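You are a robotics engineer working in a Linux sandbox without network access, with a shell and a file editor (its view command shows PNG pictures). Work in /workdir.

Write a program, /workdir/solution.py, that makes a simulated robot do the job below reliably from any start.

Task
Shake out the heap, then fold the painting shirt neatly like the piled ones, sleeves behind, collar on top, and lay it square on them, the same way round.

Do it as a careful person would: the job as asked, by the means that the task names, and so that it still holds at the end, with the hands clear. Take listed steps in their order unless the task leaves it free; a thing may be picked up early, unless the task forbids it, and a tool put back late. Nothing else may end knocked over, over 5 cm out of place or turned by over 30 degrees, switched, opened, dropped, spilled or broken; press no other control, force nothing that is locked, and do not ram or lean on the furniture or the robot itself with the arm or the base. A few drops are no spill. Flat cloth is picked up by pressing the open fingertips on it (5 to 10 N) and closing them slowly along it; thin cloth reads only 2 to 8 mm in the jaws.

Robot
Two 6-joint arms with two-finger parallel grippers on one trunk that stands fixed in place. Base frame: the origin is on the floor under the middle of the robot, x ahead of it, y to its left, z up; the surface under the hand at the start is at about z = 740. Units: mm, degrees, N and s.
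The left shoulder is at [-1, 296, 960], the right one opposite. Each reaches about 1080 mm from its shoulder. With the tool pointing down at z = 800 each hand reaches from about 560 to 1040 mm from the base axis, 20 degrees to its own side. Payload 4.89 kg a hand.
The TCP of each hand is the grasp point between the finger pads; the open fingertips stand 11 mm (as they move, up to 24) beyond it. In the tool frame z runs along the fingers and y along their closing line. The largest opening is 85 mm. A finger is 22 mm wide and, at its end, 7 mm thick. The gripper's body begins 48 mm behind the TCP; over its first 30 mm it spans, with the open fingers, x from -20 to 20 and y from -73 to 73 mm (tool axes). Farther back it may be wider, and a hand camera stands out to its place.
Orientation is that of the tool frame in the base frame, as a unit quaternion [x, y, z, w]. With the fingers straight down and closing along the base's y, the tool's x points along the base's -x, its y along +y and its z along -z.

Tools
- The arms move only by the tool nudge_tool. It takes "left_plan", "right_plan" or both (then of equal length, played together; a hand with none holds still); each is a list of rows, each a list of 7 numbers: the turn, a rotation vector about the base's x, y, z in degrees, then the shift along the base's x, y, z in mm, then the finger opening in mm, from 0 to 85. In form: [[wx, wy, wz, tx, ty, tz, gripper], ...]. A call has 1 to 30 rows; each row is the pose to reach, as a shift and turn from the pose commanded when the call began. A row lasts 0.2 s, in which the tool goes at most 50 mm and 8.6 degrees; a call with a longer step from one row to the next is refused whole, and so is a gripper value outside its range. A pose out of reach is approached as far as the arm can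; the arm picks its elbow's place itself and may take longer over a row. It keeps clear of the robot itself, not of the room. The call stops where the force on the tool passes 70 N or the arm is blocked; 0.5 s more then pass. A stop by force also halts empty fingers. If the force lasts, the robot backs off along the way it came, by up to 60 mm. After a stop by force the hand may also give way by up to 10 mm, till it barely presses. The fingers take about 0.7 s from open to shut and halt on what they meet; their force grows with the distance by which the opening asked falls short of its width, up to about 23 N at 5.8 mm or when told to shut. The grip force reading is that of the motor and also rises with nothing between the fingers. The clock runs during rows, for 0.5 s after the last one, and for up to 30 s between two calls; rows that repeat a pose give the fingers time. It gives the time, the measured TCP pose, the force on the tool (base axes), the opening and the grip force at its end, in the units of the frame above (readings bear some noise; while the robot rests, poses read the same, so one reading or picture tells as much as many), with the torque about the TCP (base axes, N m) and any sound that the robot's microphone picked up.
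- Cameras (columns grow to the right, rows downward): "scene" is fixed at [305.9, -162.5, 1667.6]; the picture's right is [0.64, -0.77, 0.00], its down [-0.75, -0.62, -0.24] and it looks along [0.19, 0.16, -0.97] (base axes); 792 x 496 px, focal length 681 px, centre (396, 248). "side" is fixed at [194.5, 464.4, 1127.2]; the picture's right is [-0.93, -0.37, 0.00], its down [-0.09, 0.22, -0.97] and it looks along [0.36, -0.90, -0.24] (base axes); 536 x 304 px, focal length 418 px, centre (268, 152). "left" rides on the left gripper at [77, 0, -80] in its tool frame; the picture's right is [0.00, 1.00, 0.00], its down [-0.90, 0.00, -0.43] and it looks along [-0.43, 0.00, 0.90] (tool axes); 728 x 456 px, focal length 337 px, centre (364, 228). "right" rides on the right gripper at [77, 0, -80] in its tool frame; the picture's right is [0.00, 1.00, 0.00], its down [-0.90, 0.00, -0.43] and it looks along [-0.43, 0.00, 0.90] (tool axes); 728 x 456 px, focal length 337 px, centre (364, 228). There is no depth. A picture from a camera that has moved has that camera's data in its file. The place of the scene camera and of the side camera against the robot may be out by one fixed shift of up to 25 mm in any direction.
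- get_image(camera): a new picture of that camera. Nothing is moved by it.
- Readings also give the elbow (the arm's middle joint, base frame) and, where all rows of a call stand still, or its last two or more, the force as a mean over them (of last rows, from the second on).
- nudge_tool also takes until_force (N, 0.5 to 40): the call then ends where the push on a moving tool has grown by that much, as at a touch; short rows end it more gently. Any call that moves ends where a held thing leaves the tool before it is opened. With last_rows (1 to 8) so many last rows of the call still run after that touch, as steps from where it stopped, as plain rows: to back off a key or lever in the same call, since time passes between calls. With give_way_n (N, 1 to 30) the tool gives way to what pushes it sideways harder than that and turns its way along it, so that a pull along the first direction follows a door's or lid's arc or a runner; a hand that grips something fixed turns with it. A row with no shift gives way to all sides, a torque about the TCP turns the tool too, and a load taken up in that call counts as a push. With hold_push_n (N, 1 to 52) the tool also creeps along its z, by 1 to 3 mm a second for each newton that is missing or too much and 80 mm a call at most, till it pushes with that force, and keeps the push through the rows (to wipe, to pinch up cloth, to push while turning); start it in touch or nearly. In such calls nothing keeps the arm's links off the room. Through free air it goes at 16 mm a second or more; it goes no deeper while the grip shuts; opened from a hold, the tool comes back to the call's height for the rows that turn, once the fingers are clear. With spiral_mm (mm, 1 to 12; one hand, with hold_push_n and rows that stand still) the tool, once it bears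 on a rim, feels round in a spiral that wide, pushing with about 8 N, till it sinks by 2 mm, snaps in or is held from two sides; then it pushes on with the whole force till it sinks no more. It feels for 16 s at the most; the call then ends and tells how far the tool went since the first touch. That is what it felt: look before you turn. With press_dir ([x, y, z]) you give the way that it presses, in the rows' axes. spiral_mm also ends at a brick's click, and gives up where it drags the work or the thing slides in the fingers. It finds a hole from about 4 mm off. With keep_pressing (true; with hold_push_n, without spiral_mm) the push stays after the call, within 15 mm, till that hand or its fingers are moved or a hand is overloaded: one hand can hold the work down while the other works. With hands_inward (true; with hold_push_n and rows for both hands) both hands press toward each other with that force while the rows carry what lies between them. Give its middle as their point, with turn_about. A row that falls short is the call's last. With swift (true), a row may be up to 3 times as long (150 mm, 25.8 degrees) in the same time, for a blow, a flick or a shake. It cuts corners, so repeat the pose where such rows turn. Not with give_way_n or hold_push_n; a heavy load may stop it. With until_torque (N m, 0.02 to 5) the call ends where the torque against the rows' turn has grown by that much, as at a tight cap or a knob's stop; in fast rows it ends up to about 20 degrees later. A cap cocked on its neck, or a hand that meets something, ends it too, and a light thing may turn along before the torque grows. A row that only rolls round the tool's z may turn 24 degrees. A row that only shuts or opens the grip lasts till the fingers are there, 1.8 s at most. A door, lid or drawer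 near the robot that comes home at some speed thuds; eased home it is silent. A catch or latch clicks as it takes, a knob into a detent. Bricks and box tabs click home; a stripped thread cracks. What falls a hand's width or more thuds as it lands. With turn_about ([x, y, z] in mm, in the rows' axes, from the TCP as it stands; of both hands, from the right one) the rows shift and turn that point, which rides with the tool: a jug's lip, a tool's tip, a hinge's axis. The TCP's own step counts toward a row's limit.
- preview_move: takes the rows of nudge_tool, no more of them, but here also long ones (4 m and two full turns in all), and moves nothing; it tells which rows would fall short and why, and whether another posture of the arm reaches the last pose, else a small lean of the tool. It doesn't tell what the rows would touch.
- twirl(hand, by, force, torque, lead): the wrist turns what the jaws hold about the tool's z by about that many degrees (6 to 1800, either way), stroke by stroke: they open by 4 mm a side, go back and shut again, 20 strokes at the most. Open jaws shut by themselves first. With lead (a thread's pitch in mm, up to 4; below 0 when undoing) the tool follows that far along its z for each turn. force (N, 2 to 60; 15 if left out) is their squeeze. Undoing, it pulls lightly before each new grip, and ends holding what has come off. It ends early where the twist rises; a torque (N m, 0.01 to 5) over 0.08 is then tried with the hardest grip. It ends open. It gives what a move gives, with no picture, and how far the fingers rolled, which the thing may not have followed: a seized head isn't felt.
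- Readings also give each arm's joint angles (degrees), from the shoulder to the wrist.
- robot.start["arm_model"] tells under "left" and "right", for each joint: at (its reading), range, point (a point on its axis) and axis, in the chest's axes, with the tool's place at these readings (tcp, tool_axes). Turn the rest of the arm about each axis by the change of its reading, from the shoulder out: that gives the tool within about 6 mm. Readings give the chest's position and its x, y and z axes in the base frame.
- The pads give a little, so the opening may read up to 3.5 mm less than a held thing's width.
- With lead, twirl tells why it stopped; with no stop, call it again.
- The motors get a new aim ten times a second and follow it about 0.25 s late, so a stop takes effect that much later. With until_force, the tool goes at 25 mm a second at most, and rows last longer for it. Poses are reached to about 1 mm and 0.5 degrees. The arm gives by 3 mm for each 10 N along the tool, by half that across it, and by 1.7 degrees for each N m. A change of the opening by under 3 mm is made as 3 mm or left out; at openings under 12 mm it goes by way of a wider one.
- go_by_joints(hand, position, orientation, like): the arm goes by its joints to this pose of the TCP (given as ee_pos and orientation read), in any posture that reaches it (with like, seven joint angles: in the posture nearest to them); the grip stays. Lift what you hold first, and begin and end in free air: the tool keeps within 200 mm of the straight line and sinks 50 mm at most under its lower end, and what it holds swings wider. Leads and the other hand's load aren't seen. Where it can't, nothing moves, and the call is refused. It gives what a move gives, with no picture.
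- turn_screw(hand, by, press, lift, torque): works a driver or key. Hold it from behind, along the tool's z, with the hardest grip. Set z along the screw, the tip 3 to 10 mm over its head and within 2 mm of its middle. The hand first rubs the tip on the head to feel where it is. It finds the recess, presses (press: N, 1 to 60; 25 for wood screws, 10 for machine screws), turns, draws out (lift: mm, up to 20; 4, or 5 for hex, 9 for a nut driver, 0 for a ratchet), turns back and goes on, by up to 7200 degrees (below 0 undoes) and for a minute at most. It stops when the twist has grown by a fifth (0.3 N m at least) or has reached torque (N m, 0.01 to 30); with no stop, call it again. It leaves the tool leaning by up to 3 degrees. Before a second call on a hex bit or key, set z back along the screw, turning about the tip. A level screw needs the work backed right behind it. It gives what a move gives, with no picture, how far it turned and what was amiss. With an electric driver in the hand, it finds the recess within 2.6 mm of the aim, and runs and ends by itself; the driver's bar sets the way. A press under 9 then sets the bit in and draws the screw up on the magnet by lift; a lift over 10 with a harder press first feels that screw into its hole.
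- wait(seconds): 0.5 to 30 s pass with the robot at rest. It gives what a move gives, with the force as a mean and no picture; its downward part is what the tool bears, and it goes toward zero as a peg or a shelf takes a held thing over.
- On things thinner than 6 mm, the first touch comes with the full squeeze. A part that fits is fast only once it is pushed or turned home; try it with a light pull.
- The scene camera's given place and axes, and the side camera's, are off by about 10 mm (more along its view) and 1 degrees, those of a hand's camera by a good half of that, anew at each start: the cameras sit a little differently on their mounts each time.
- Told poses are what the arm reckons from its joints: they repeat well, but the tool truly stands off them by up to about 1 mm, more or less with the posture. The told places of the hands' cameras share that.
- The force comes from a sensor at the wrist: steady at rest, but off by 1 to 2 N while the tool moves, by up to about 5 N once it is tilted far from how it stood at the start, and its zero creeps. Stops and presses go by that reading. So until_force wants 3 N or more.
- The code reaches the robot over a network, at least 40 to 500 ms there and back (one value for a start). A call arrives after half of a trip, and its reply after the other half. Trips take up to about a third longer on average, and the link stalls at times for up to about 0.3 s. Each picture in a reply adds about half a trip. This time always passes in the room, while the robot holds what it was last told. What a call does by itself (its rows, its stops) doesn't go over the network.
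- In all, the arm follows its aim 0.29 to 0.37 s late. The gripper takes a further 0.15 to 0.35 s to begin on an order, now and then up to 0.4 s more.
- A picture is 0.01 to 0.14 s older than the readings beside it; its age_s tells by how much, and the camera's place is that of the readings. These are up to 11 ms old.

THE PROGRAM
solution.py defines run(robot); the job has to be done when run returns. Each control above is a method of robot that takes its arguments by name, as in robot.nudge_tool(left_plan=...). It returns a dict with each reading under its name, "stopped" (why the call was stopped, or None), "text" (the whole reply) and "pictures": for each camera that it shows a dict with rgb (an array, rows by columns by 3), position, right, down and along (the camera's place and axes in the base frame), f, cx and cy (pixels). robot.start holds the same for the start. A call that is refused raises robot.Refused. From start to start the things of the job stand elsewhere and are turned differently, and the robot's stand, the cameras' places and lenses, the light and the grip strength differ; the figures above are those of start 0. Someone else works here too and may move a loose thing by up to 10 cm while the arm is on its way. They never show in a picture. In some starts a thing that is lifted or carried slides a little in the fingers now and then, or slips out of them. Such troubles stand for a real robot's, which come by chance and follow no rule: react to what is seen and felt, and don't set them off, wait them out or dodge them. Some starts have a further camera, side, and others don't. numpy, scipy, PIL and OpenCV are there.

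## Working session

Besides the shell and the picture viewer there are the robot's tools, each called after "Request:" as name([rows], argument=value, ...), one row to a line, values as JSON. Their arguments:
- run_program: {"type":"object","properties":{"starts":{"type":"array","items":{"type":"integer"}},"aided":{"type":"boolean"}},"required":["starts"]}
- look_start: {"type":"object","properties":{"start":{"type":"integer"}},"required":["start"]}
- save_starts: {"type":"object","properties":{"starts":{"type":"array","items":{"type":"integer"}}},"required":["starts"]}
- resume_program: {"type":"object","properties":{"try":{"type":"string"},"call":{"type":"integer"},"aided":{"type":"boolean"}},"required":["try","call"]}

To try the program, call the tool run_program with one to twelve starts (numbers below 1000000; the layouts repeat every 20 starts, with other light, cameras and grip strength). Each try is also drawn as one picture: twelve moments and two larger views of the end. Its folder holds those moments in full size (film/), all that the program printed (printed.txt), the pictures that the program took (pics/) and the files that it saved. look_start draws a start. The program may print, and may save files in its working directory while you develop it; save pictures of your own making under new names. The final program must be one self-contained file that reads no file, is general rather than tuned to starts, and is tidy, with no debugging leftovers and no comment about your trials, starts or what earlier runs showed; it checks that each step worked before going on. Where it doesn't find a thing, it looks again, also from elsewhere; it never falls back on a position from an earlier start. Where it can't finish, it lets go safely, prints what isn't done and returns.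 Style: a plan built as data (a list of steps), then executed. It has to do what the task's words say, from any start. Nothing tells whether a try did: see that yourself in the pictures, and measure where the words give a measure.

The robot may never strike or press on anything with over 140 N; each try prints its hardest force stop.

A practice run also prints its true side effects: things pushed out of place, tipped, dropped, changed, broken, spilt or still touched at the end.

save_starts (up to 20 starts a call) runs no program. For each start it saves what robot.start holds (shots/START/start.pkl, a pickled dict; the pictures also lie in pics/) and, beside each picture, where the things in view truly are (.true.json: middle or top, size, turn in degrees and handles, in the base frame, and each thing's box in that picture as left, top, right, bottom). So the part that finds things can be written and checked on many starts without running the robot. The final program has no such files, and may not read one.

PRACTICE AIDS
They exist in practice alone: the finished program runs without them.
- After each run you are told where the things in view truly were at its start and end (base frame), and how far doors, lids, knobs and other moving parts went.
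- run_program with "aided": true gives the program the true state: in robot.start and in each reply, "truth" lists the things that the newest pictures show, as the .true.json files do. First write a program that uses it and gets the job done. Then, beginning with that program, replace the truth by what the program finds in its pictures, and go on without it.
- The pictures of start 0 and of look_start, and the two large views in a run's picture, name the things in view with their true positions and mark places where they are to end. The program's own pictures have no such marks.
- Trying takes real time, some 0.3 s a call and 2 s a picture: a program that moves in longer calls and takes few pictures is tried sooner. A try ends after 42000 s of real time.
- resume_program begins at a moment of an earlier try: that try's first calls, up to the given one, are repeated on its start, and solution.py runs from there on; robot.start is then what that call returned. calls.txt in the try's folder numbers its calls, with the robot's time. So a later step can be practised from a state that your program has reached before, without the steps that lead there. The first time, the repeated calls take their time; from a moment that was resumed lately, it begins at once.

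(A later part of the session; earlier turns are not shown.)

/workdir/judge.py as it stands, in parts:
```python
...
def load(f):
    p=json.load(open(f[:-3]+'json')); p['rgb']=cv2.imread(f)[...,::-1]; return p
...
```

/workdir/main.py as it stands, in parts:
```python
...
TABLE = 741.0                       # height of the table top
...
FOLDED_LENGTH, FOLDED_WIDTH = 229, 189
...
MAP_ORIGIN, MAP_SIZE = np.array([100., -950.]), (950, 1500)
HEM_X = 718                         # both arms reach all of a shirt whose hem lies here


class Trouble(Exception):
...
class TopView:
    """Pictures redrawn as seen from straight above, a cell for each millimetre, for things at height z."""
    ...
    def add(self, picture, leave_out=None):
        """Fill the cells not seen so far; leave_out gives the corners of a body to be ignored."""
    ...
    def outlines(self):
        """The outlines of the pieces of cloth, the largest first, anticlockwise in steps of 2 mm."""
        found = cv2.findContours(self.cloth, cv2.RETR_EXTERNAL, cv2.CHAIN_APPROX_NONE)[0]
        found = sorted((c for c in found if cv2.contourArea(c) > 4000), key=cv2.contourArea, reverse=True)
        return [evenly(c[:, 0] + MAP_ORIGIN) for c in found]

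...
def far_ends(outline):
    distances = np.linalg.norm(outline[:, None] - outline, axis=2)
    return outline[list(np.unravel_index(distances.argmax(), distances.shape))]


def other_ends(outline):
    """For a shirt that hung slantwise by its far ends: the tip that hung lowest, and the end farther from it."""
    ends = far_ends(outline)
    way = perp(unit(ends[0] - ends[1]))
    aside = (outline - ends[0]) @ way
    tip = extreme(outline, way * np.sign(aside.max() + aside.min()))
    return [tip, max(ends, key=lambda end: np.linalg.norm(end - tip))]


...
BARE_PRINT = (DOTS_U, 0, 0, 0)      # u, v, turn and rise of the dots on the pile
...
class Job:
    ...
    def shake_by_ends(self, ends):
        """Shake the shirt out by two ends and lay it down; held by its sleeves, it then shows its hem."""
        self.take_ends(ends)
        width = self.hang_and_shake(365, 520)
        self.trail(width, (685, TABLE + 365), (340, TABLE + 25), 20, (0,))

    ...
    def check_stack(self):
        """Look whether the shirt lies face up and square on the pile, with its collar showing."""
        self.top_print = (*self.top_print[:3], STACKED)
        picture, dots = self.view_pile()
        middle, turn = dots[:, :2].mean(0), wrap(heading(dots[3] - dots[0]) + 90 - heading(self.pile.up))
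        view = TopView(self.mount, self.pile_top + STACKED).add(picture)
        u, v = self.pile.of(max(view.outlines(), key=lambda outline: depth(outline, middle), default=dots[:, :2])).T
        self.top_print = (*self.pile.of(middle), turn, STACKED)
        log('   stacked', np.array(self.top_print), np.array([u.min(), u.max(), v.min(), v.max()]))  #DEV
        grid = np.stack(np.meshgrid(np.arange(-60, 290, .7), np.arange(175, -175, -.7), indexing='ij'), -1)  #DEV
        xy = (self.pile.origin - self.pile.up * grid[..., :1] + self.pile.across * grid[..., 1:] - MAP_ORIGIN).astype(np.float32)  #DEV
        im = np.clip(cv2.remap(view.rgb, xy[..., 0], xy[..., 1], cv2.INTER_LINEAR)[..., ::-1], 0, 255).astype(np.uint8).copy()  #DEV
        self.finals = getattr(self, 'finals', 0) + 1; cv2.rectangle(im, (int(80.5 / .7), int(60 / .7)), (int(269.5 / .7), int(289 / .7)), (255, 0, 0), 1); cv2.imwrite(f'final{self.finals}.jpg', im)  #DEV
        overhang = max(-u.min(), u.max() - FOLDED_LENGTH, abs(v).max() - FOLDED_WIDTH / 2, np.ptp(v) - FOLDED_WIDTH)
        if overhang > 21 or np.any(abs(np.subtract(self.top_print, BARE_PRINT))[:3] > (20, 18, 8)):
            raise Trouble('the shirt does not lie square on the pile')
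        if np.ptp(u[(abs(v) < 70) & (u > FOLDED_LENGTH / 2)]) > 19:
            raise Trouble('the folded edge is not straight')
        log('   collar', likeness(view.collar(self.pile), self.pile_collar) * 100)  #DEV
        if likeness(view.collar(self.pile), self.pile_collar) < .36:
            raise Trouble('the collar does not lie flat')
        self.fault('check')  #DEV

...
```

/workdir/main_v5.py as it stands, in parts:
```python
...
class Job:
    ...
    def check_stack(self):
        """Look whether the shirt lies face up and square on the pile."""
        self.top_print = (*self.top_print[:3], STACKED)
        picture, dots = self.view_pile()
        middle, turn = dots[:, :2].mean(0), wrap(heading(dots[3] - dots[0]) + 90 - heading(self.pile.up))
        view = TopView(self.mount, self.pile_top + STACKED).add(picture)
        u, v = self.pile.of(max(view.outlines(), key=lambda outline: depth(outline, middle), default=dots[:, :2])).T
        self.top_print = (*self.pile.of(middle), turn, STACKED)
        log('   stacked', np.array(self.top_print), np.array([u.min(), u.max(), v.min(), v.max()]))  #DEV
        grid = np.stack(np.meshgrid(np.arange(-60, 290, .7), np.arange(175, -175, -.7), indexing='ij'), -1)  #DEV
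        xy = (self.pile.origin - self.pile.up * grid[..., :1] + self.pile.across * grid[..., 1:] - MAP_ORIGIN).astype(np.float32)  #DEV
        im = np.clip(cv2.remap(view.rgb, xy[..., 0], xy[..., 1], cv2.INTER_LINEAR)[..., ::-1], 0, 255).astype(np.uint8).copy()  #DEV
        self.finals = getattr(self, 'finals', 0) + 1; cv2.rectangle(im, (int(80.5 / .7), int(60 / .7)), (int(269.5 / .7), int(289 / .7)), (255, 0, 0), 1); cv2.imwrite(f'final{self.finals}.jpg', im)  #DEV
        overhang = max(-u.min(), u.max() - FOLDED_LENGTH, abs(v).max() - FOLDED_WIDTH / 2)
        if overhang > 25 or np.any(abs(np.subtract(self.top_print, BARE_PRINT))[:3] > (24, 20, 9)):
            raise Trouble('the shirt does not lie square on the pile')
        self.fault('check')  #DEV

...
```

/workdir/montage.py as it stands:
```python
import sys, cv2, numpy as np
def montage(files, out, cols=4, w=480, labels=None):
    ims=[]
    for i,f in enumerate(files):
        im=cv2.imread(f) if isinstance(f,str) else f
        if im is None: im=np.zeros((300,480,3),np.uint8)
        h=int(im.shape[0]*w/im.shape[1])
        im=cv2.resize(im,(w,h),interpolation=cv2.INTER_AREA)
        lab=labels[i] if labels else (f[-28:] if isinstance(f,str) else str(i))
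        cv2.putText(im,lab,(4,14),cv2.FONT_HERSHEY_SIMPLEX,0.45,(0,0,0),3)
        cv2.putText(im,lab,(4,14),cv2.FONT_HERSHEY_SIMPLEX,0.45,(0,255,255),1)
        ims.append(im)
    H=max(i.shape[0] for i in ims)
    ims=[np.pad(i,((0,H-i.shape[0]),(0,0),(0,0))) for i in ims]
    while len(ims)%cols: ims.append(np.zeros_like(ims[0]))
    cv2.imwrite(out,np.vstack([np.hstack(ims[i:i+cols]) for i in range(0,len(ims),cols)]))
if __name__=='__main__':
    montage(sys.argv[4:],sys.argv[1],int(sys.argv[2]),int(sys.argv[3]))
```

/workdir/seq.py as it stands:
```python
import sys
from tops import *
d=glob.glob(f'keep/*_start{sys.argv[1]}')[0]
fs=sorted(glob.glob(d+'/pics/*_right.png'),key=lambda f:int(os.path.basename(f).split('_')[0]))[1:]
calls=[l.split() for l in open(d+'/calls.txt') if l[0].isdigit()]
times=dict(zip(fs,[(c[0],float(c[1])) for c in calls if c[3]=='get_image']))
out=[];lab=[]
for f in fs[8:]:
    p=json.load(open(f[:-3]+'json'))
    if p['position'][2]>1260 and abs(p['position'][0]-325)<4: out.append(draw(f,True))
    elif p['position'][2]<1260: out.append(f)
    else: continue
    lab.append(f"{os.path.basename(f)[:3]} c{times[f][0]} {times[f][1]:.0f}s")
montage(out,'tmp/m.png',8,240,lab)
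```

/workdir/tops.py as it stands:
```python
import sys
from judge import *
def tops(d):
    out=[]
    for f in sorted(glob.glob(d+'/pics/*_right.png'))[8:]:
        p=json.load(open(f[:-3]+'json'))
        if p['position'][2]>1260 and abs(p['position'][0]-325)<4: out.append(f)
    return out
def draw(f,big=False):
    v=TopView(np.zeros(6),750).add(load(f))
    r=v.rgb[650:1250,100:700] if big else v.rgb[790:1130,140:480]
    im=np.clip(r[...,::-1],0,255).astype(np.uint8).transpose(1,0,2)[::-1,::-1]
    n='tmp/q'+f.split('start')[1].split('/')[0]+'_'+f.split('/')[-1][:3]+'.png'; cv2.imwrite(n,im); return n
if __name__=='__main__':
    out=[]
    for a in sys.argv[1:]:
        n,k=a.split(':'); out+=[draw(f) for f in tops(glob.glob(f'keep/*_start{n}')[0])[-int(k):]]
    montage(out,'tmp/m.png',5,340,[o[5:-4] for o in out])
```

View /workdir/tmp/m.png

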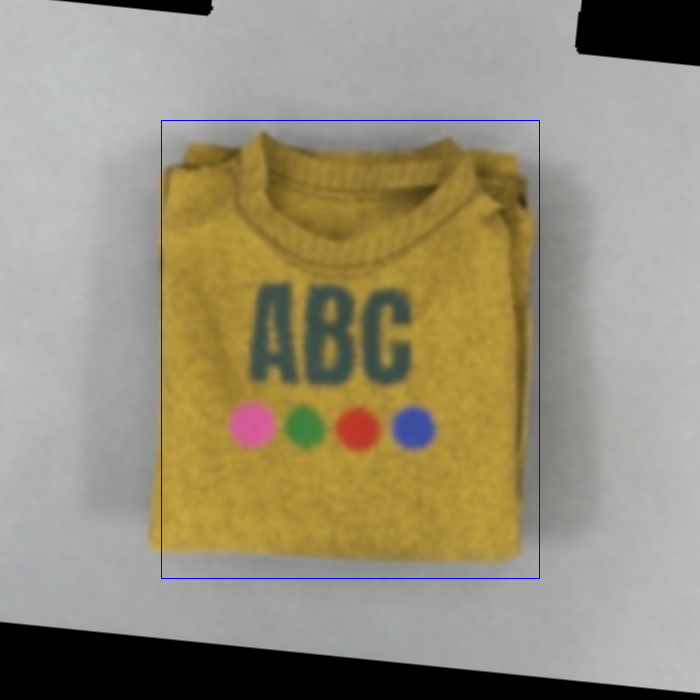

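```bash
cd /workdir && cp main.py main_v9.py && python3 - <<'EOF'
s=open('main.py').read()
def rep(a,b):
    global s
    assert s.count(a)==1,(s.count(a),a)
    s=s.replace(a,b)
rep("self.pile_collar) < .36:","self.pile_collar) < .29:")
rep("""        overhang = max(-u.min(), u.max() - FOLDED_LENGTH, abs(v).max() - FOLDED_WIDTH / 2, np.ptp(v) - FOLDED_WIDTH)
        if overhang > 21 or np.any(abs(np.subtract(self.top_print, BARE_PRINT))[:3] > (20, 18, 8)):
""","""        overhang = max(-u.min(), u.max() - FOLDED_LENGTH, abs(v).max() - FOLDED_WIDTH / 2)
        offset = abs(np.subtract(self.top_print, BARE_PRINT))[:3]
        if overhang > 16 or np.ptp(v) > FOLDED_WIDTH + 21 or np.any(offset > (20, 18, 6.5)):
""")
rep("""HEM_X = 718                         # both arms reach all of a shirt whose hem lies here
""","""HEM_X = 718                         # both arms reach all of a shirt whose hem lies here
ENDS_X = 340                        # where the ends by which it was shaken are put down
""")
rep("(340, TABLE + 25), 20, (0,))","(ENDS_X, TABLE + 25), 20, (0,))")
rep('''    """For a shirt that hung slantwise by its far ends: the tip that hung lowest, and the end farther from it."""
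''','''    """For a shirt that hung slantwise by its far ends: the tip that hung lowest, and the end farther from it.

    If these are the very ends that were just put down, it gives the far ends instead.
    """
''')
rep("""    return [tip, max(ends, key=lambda end: np.linalg.norm(end - tip))]
""","""    others = np.array([tip, max(ends, key=lambda end: np.linalg.norm(end - tip))])
    return others if others[:, 0].max() > ENDS_X + 60 else ends
""")
open('main.py','w').write(s)
EOF
grep -v '#DEV' main.py > tmp/final.py; awk 'length>120' tmp/final.py; python3 - <<'EOF'
from judge import *
for n,fs in (('3106',('260','282','394','491','566')),('3150',('121',))):
  for f in fs:
    v=TopView(np.zeros(6),745).add(load(f'keep/034_start{n}/pics/{f}_right.png'))
    o=v.outlines()[0]
    print(n,f,far_ends(o).astype(int).tolist(),other_ends(o).astype(int).tolist())
EOF
```

```text
3106 260 [[570, 185], [326, -232]] [[570, 185], [326, -232]]
3106 282 [[582, 191], [321, -219]] [[582, 191], [321, -219]]
3106 394 [[293, -223], [350, 287]] [[575, -73], [350, 287]]
3106 491 [[482, -157], [328, 277]] [[608, 122], [328, 277]]
3106 566 [[364, -250], [343, 179]] [[547, -33], [343, 179]]
3150 121 [[293, -207], [323, 285]] [[541, -48], [323, 285]]
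```

```bash
cd /workdir && cp tmp/final.py solution.py && python3 -c "import solution"
```

```text
(no output)
```

Request:
run_program(starts=[4002,4027,4049,4071,4092,4114,4137,4159,4166,4198,4210,4233])

```text
start 4002: the program ran to its end; ended at 254 s after 152 calls; force stops 0; side effects: none; picture: runs/035_start4002/film.png
truly, at the start (base frame, mm): yellow painting shirt middle [417.0, -129.0, 772.0], its own corners (two of the hem, then the upper outer ends) [[496.0, -124.0, 741.0], [424.0, -133.0, 741.0], [368.0, -31.0, 741.0], [472.0, -206.0, 741.0]], the middle of its top edge [333.0, -107.0, 745.0], 20% lying open; folded painting shirt middle [403.0, -513.0, 771.0], turned -56.0 degrees; folded painting shirt middle [408.0, -508.0, 750.0], turned -59.0 degrees
truly, at the end (base frame, mm): yellow painting shirt middle [391.0, -519.0, 794.0], its own corners (two of the hem, then the upper outer ends) [[451.0, -422.0, 792.0], [491.0, -494.0, 790.0], [417.0, -560.0, 790.0], [354.0, -498.0, 791.0]], the middle of its top edge [479.0, -458.0, 789.0], 28% lying open; folded painting shirt middle [408.0, -511.0, 771.0], turned -56.0 degrees; folded painting shirt middle [412.0, -505.0, 750.0], turned -59.0 degrees

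start 4027: the program ran to its end; ended at 246 s after 122 calls; force stops 0; side effects: none; picture: runs/035_start4027/film.png
truly, at the start (base frame, mm): yellow painting shirt middle [423.0, -111.0, 772.0], its own corners (two of the hem, then the upper outer ends) [[344.0, -115.0, 741.0], [416.0, -107.0, 741.0], [472.0, -209.0, 741.0], [368.0, -34.0, 741.0]], the middle of its top edge [507.0, -133.0, 745.0], 20% lying open; folded painting shirt middle [356.0, -473.0, 771.0], turned -92.0 degrees; folded painting shirt middle [366.0, -472.0, 750.0], turned -95.0 degrees
truly, at the end (base frame, mm): yellow painting shirt middle [345.0, -464.0, 795.0], its own corners (two of the hem, then the upper outer ends) [[446.0, -425.0, 791.0], [435.0, -510.0, 796.0], [347.0, -518.0, 790.0], [340.0, -428.0, 797.0]], the middle of its top edge [454.0, -473.0, 793.0], 27% lying open; folded painting shirt middle [359.0, -474.0, 771.0], turned -92.0 degrees; folded painting shirt middle [369.0, -472.0, 750.0], turned -94.0 degrees

start 4049: the program ran to its end; ended at 275 s after 151 calls; force stops 0; side effects: none; picture: runs/035_start4049/film.png
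truly, at the start (base frame, mm): yellow painting shirt middle [417.0, -129.0, 772.0], its own corners (two of the hem, then the upper outer ends) [[496.0, -125.0, 741.0], [424.0, -133.0, 741.0], [368.0, -31.0, 741.0], [472.0, -206.0, 741.0]], the middle of its top edge [333.0, -107.0, 745.0], 20% lying open; folded painting shirt middle [329.0, -493.0, 771.0], turned -82.0 degrees; folded painting shirt middle [341.0, -483.0, 750.0], turned -85.0 degrees
truly, at the end (base frame, mm): yellow painting shirt middle [309.0, -496.0, 794.0], its own corners (two of the hem, then the upper outer ends) [[400.0, -428.0, 790.0], [405.0, -524.0, 790.0], [318.0, -485.0, 794.0], [291.0, -458.0, 803.0]], the middle of its top edge [418.0, -480.0, 789.0], 30% lying open; folded painting shirt middle [331.0, -493.0, 771.0], turned -82.0 degrees; folded painting shirt middle [343.0, -483.0, 750.0], turned -85.0 degrees

start 4071: the program ran to its end; ended at 271 s after 151 calls; force stops 0; side effects: none; picture: runs/035_start4071/film.png
truly, at the start (base frame, mm): yellow painting shirt middle [423.0, -111.0, 772.0], its own corners (two of the hem, then the upper outer ends) [[344.0, -115.0, 741.0], [416.0, -107.0, 741.0], [472.0, -209.0, 741.0], [368.0, -34.0, 741.0]], the middle of its top edge [507.0, -133.0, 745.0], 20% lying open; folded painting shirt middle [405.0, -538.0, 771.0], turned -121.0 degrees; folded painting shirt middle [413.0, -536.0, 750.0], turned -123.0 degrees
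truly, at the end (base frame, mm): yellow painting shirt middle [402.0, -527.0, 794.0], its own corners (two of the hem, then the upper outer ends) [[511.0, -522.0, 793.0], [469.0, -608.0, 791.0], [395.0, -554.0, 799.0], [412.0, -491.0, 789.0]], the middle of its top edge [503.0, -575.0, 783.0], 29% lying open; folded painting shirt middle [415.0, -535.0, 771.0], turned -118.0 degrees; folded painting shirt middle [422.0, -532.0, 750.0], turned -118.0 degrees

start 4092: the program ran to its end; ended at 584 s after 290 calls; force stops 0; side effects: none; picture: runs/035_start4092/film.png
truly, at the start (base frame, mm): yellow painting shirt middle [423.0, -61.0, 772.0], its own corners (two of the hem, then the upper outer ends) [[344.0, -65.0, 741.0], [416.0, -57.0, 741.0], [472.0, -159.0, 741.0], [368.0, 16.0, 741.0]], the middle of its top edge [507.0, -83.0, 745.0], 20% lying open; folded painting shirt middle [400.0, -414.0, 771.0], turned -95.0 degrees; folded painting shirt middle [410.0, -416.0, 750.0], turned -98.0 degrees
truly, at the end (base frame, mm): yellow painting shirt middle [394.0, -410.0, 794.0], its own corners (two of the hem, then the upper outer ends) [[503.0, -369.0, 794.0], [498.0, -455.0, 797.0], [415.0, -459.0, 796.0], [396.0, -369.0, 791.0]], the middle of its top edge [485.0, -423.0, 787.0], 27% lying open; folded painting shirt middle [406.0, -415.0, 771.0], turned -95.0 degrees; folded painting shirt middle [415.0, -417.0, 750.0], turned -98.0 degrees

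start 4114: the program ran to its end; ended at 331 s after 188 calls; force stops 0; side effects: none; picture: runs/035_start4114/film.png
truly, at the start (base frame, mm): yellow painting shirt middle [417.0, -29.0, 772.0], its own corners (two of the hem, then the upper outer ends) [[496.0, -24.0, 741.0], [424.0, -33.0, 741.0], [368.0, 69.0, 741.0], [472.0, -106.0, 741.0]], the middle of its top edge [333.0, -7.0, 745.0], 20% lying open; folded painting shirt middle [369.0, -368.0, 771.0], turned -78.0 degrees; folded painting shirt middle [380.0, -356.0, 750.0], turned -81.0 degrees; washing tub middle [836.0, 23.0, 1405.0], turned -89.0 degrees
truly, at the end (base frame, mm): yellow painting shirt middle [354.0, -370.0, 794.0], its own corners (two of the hem, then the upper outer ends) [[447.0, -305.0, 793.0], [456.0, -381.0, 792.0], [374.0, -417.0, 796.0], [348.0, -344.0, 789.0]], the middle of its top edge [461.0, -344.0, 787.0], 27% lying open; folded painting shirt middle [372.0, -368.0, 771.0], turned -78.0 degrees; folded painting shirt middle [383.0, -355.0, 750.0], turned -81.0 degrees

start 4137: the program ran to its end; ended at 312 s after 154 calls; force stops 0; side effects: none; picture: runs/035_start4137/film.png
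truly, at the start (base frame, mm): yellow painting shirt middle [417.0, -129.0, 772.0], its own corners (two of the hem, then the upper outer ends) [[496.0, -125.0, 741.0], [424.0, -133.0, 741.0], [368.0, -31.0, 741.0], [472.0, -206.0, 741.0]], the middle of its top edge [333.0, -107.0, 745.0], 20% lying open; folded painting shirt middle [358.0, -544.0, 771.0], turned -75.0 degrees; folded painting shirt middle [368.0, -532.0, 750.0], turned -77.0 degrees
truly, at the end (base frame, mm): yellow painting shirt middle [359.0, -538.0, 794.0], its own corners (two of the hem, then the upper outer ends) [[451.0, -483.0, 790.0], [455.0, -590.0, 792.0], [376.0, -575.0, 797.0], [340.0, -500.0, 790.0]], the middle of its top edge [460.0, -515.0, 787.0], 27% lying open; folded painting shirt middle [368.0, -532.0, 750.0], turned -77.0 degrees

start 4159: the program ran to its end; ended at 331 s after 182 calls; force stops 0; side effects: none; picture: runs/035_start4159/film.png
truly, at the start (base frame, mm): yellow painting shirt middle [417.0, -229.0, 772.0], its own corners (two of the hem, then the upper outer ends) [[496.0, -224.0, 741.0], [424.0, -233.0, 741.0], [368.0, -131.0, 741.0], [472.0, -306.0, 741.0]], the middle of its top edge [333.0, -207.0, 745.0], 20% lying open; folded painting shirt middle [374.0, -635.0, 771.0], turned -118.0 degrees; folded painting shirt middle [383.0, -632.0, 750.0], turned -120.0 degrees
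truly, at the end (base frame, mm): yellow painting shirt middle [364.0, -617.0, 795.0], its own corners (two of the hem, then the upper outer ends) [[478.0, -583.0, 790.0], [397.0, -725.0, 789.0], [343.0, -673.0, 798.0], [395.0, -573.0, 806.0]], the middle of its top edge [463.0, -662.0, 784.0], 29% lying open; folded painting shirt middle [383.0, -632.0, 771.0], turned -114.0 degrees

start 4166: the program ran to its end; ended at 290 s after 177 calls; force stops 0; side effects: none; picture: runs/035_start4166/film.png
truly, at the start (base frame, mm): yellow painting shirt middle [417.0, -129.0, 772.0], its own corners (two of the hem, then the upper outer ends) [[496.0, -124.0, 741.0], [424.0, -133.0, 741.0], [368.0, -31.0, 741.0], [472.0, -206.0, 741.0]], the middle of its top edge [333.0, -107.0, 745.0], 20% lying open; folded painting shirt middle [372.0, -481.0, 771.0], turned -102.0 degrees; folded painting shirt middle [382.0, -483.0, 750.0], turned -104.0 degrees
truly, at the end (base frame, mm): yellow painting shirt middle [345.0, -470.0, 796.0], its own corners (two of the hem, then the upper outer ends) [[451.0, -407.0, 788.0], [430.0, -524.0, 786.0], [328.0, -508.0, 794.0], [344.0, -437.0, 790.0]], the middle of its top edge [453.0, -479.0, 783.0], 28% lying open; folded painting shirt middle [371.0, -476.0, 771.0], turned -98.0 degrees; folded painting shirt middle [380.0, -482.0, 750.0], turned -99.0 degrees

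start 4198: the program ran to its end; ended at 848 s after 472 calls; force stops 0; side effects: none; picture: runs/035_start4198/film.png
truly, at the start (base frame, mm): yellow painting shirt middle [417.0, -229.0, 772.0], its own corners (two of the hem, then the upper outer ends) [[496.0, -224.0, 741.0], [424.0, -233.0, 741.0], [368.0, -131.0, 741.0], [472.0, -306.0, 741.0]], the middle of its top edge [333.0, -207.0, 745.0], 20% lying open; folded painting shirt middle [400.0, -629.0, 771.0], turned -80.0 degrees; folded painting shirt middle [411.0, -617.0, 750.0], turned -82.0 degrees
truly, at the end (base frame, mm): yellow painting shirt middle [390.0, -627.0, 794.0], its own corners (two of the hem, then the upper outer ends) [[471.0, -562.0, 797.0], [489.0, -650.0, 794.0], [410.0, -658.0, 789.0], [401.0, -570.0, 795.0]], the middle of its top edge [499.0, -602.0, 789.0], 28% lying open; folded painting shirt middle [400.0, -625.0, 771.0], turned -81.0 degrees; folded painting shirt middle [410.0, -616.0, 750.0], turned -82.0 degrees

start 4210: the program ran to its end; ended at 563 s after 323 calls; force stops 0; side effects: none; picture: runs/035_start4210/film.png
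truly, at the start (base frame, mm): yellow painting shirt middle [423.0, -111.0, 772.0], its own corners (two of the hem, then the upper outer ends) [[344.0, -115.0, 741.0], [416.0, -107.0, 741.0], [472.0, -209.0, 741.0], [368.0, -34.0, 741.0]], the middle of its top edge [507.0, -133.0, 745.0], 20% lying open; folded painting shirt middle [385.0, -490.0, 771.0], turned -105.0 degrees; folded painting shirt middle [394.0, -490.0, 750.0], turned -108.0 degrees
truly, at the end (base frame, mm): yellow painting shirt middle [380.0, -482.0, 793.0], its own corners (two of the hem, then the upper outer ends) [[489.0, -453.0, 797.0], [484.0, -533.0, 798.0], [367.0, -544.0, 791.0], [409.0, -453.0, 789.0]], the middle of its top edge [476.0, -497.0, 787.0], 28% lying open; folded painting shirt middle [386.0, -487.0, 771.0], turned -102.0 degrees; folded painting shirt middle [395.0, -491.0, 750.0], turned -103.0 degrees

start 4233: the program ran to its end; ended at 229 s after 121 calls; force stops 0; side effects: none; picture: runs/035_start4233/film.png
truly, at the start (base frame, mm): yellow painting shirt middle [423.0, -111.0, 772.0], its own corners (two of the hem, then the upper outer ends) [[344.0, -115.0, 741.0], [416.0, -107.0, 741.0], [472.0, -209.0, 741.0], [368.0, -34.0, 741.0]], the middle of its top edge [507.0, -133.0, 745.0], 20% lying open; folded painting shirt middle [356.0, -520.0, 771.0], turned -69.0 degrees; folded painting shirt middle [364.0, -512.0, 750.0], turned -72.0 degrees
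truly, at the end (base frame, mm): yellow painting shirt middle [353.0, -516.0, 794.0], its own corners (two of the hem, then the upper outer ends) [[435.0, -449.0, 791.0], [458.0, -519.0, 792.0], [357.0, -574.0, 795.0], [343.0, -465.0, 790.0]], the middle of its top edge [452.0, -484.0, 790.0], 28% lying open; folded painting shirt middle [361.0, -519.0, 771.0], turned -69.0 degrees; folded painting shirt middle [369.0, -510.0, 750.0], turned -72.0 degrees
```

```bash
cd /workdir && python3 judge.py 035; for d in runs/035_*; do n=${d##*/}; mkdir -p keep/$n/pics; cp $d/pics/*_right.* keep/$n/pics/; cp $d/calls.txt keep/$n/; done
```

```text
035_start4002 dots +2 +1 turn +0.4 u 7..224 v -98..98 size 217x196 collar 0.70 printed: ''
035_start4027 dots -1 +9 turn -0.4 u 9..226 v -90..101 size 218x191 collar 0.72 printed: ''
035_start4049 dots +6 -2 turn +1.3 u 7..235 v -109..97 size 228x206 collar 0.67 printed: ''
035_start4071 dots -5 -4 turn +0.5 u 6..227 v -100..102 size 220x202 collar 0.78 printed: ''
035_start4092 dots +6 -4 turn +1.5 u 9..223 v -91..101 size 214x192 collar 0.57 printed: ''
035_start4114 dots +2 +2 turn +3.0 u 8..232 v -97..97 size 223x195 collar 0.70 printed: ''
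035_start4137 dots -13 +8 turn -3.3 u -7..219 v -95..99 size 226x194 collar 0.76 printed: ''
035_start4159 dots +4 +3 turn +0.0 u 12..238 v -104..101 size 227x205 collar 0.71 printed: ''
035_start4166 dots +9 +3 turn +1.0 u 12..241 v -98..99 size 229x197 collar 0.75 printed: ''
035_start4198 dots -8 -10 turn +1.4 u 0..222 v -101..94 size 222x195 collar 0.72 printed: ''
035_start4210 dots +1 -1 turn +4.7 u -4..219 v -100..105 size 223x204 collar 0.70 printed: ''
035_start4233 dots -10 +4 turn -3.6 u -4..216 v -94..99 size 220x194 collar 0.65 printed: ''
```

View /workdir/tmp/m.png

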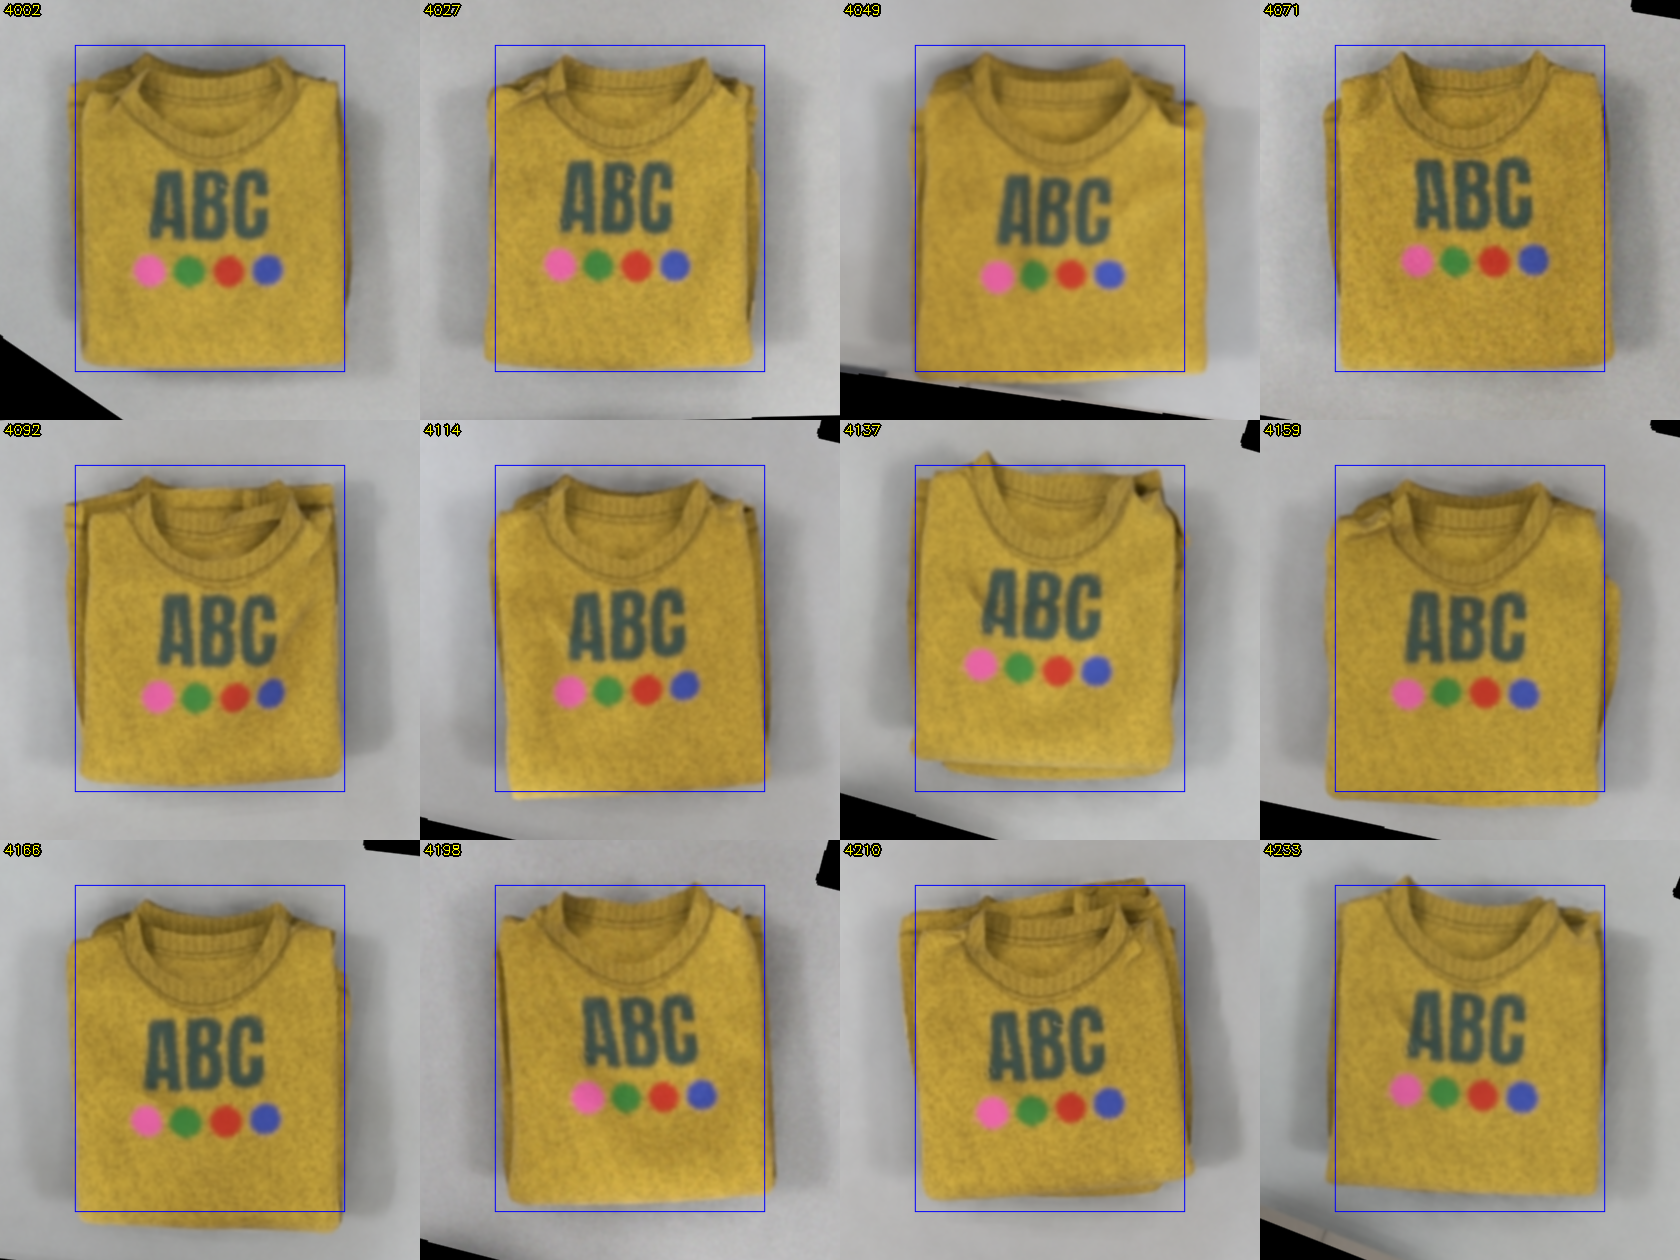

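```bash
cd /workdir && for n in 4092 4210; do python3 seq.py $n; cp tmp/m.png tmp/m_$n.png; done; python3 seq.py 4198; cp tmp/m.png tmp/m_4198.png; python3 - <<'EOF'
import cv2,numpy as np
cv2.imwrite('tmp/m.png',np.vstack([cv2.imread(f'tmp/m_{n}.png') for n in (4092,4210)]))
EOF
```

```text
(no output)
```

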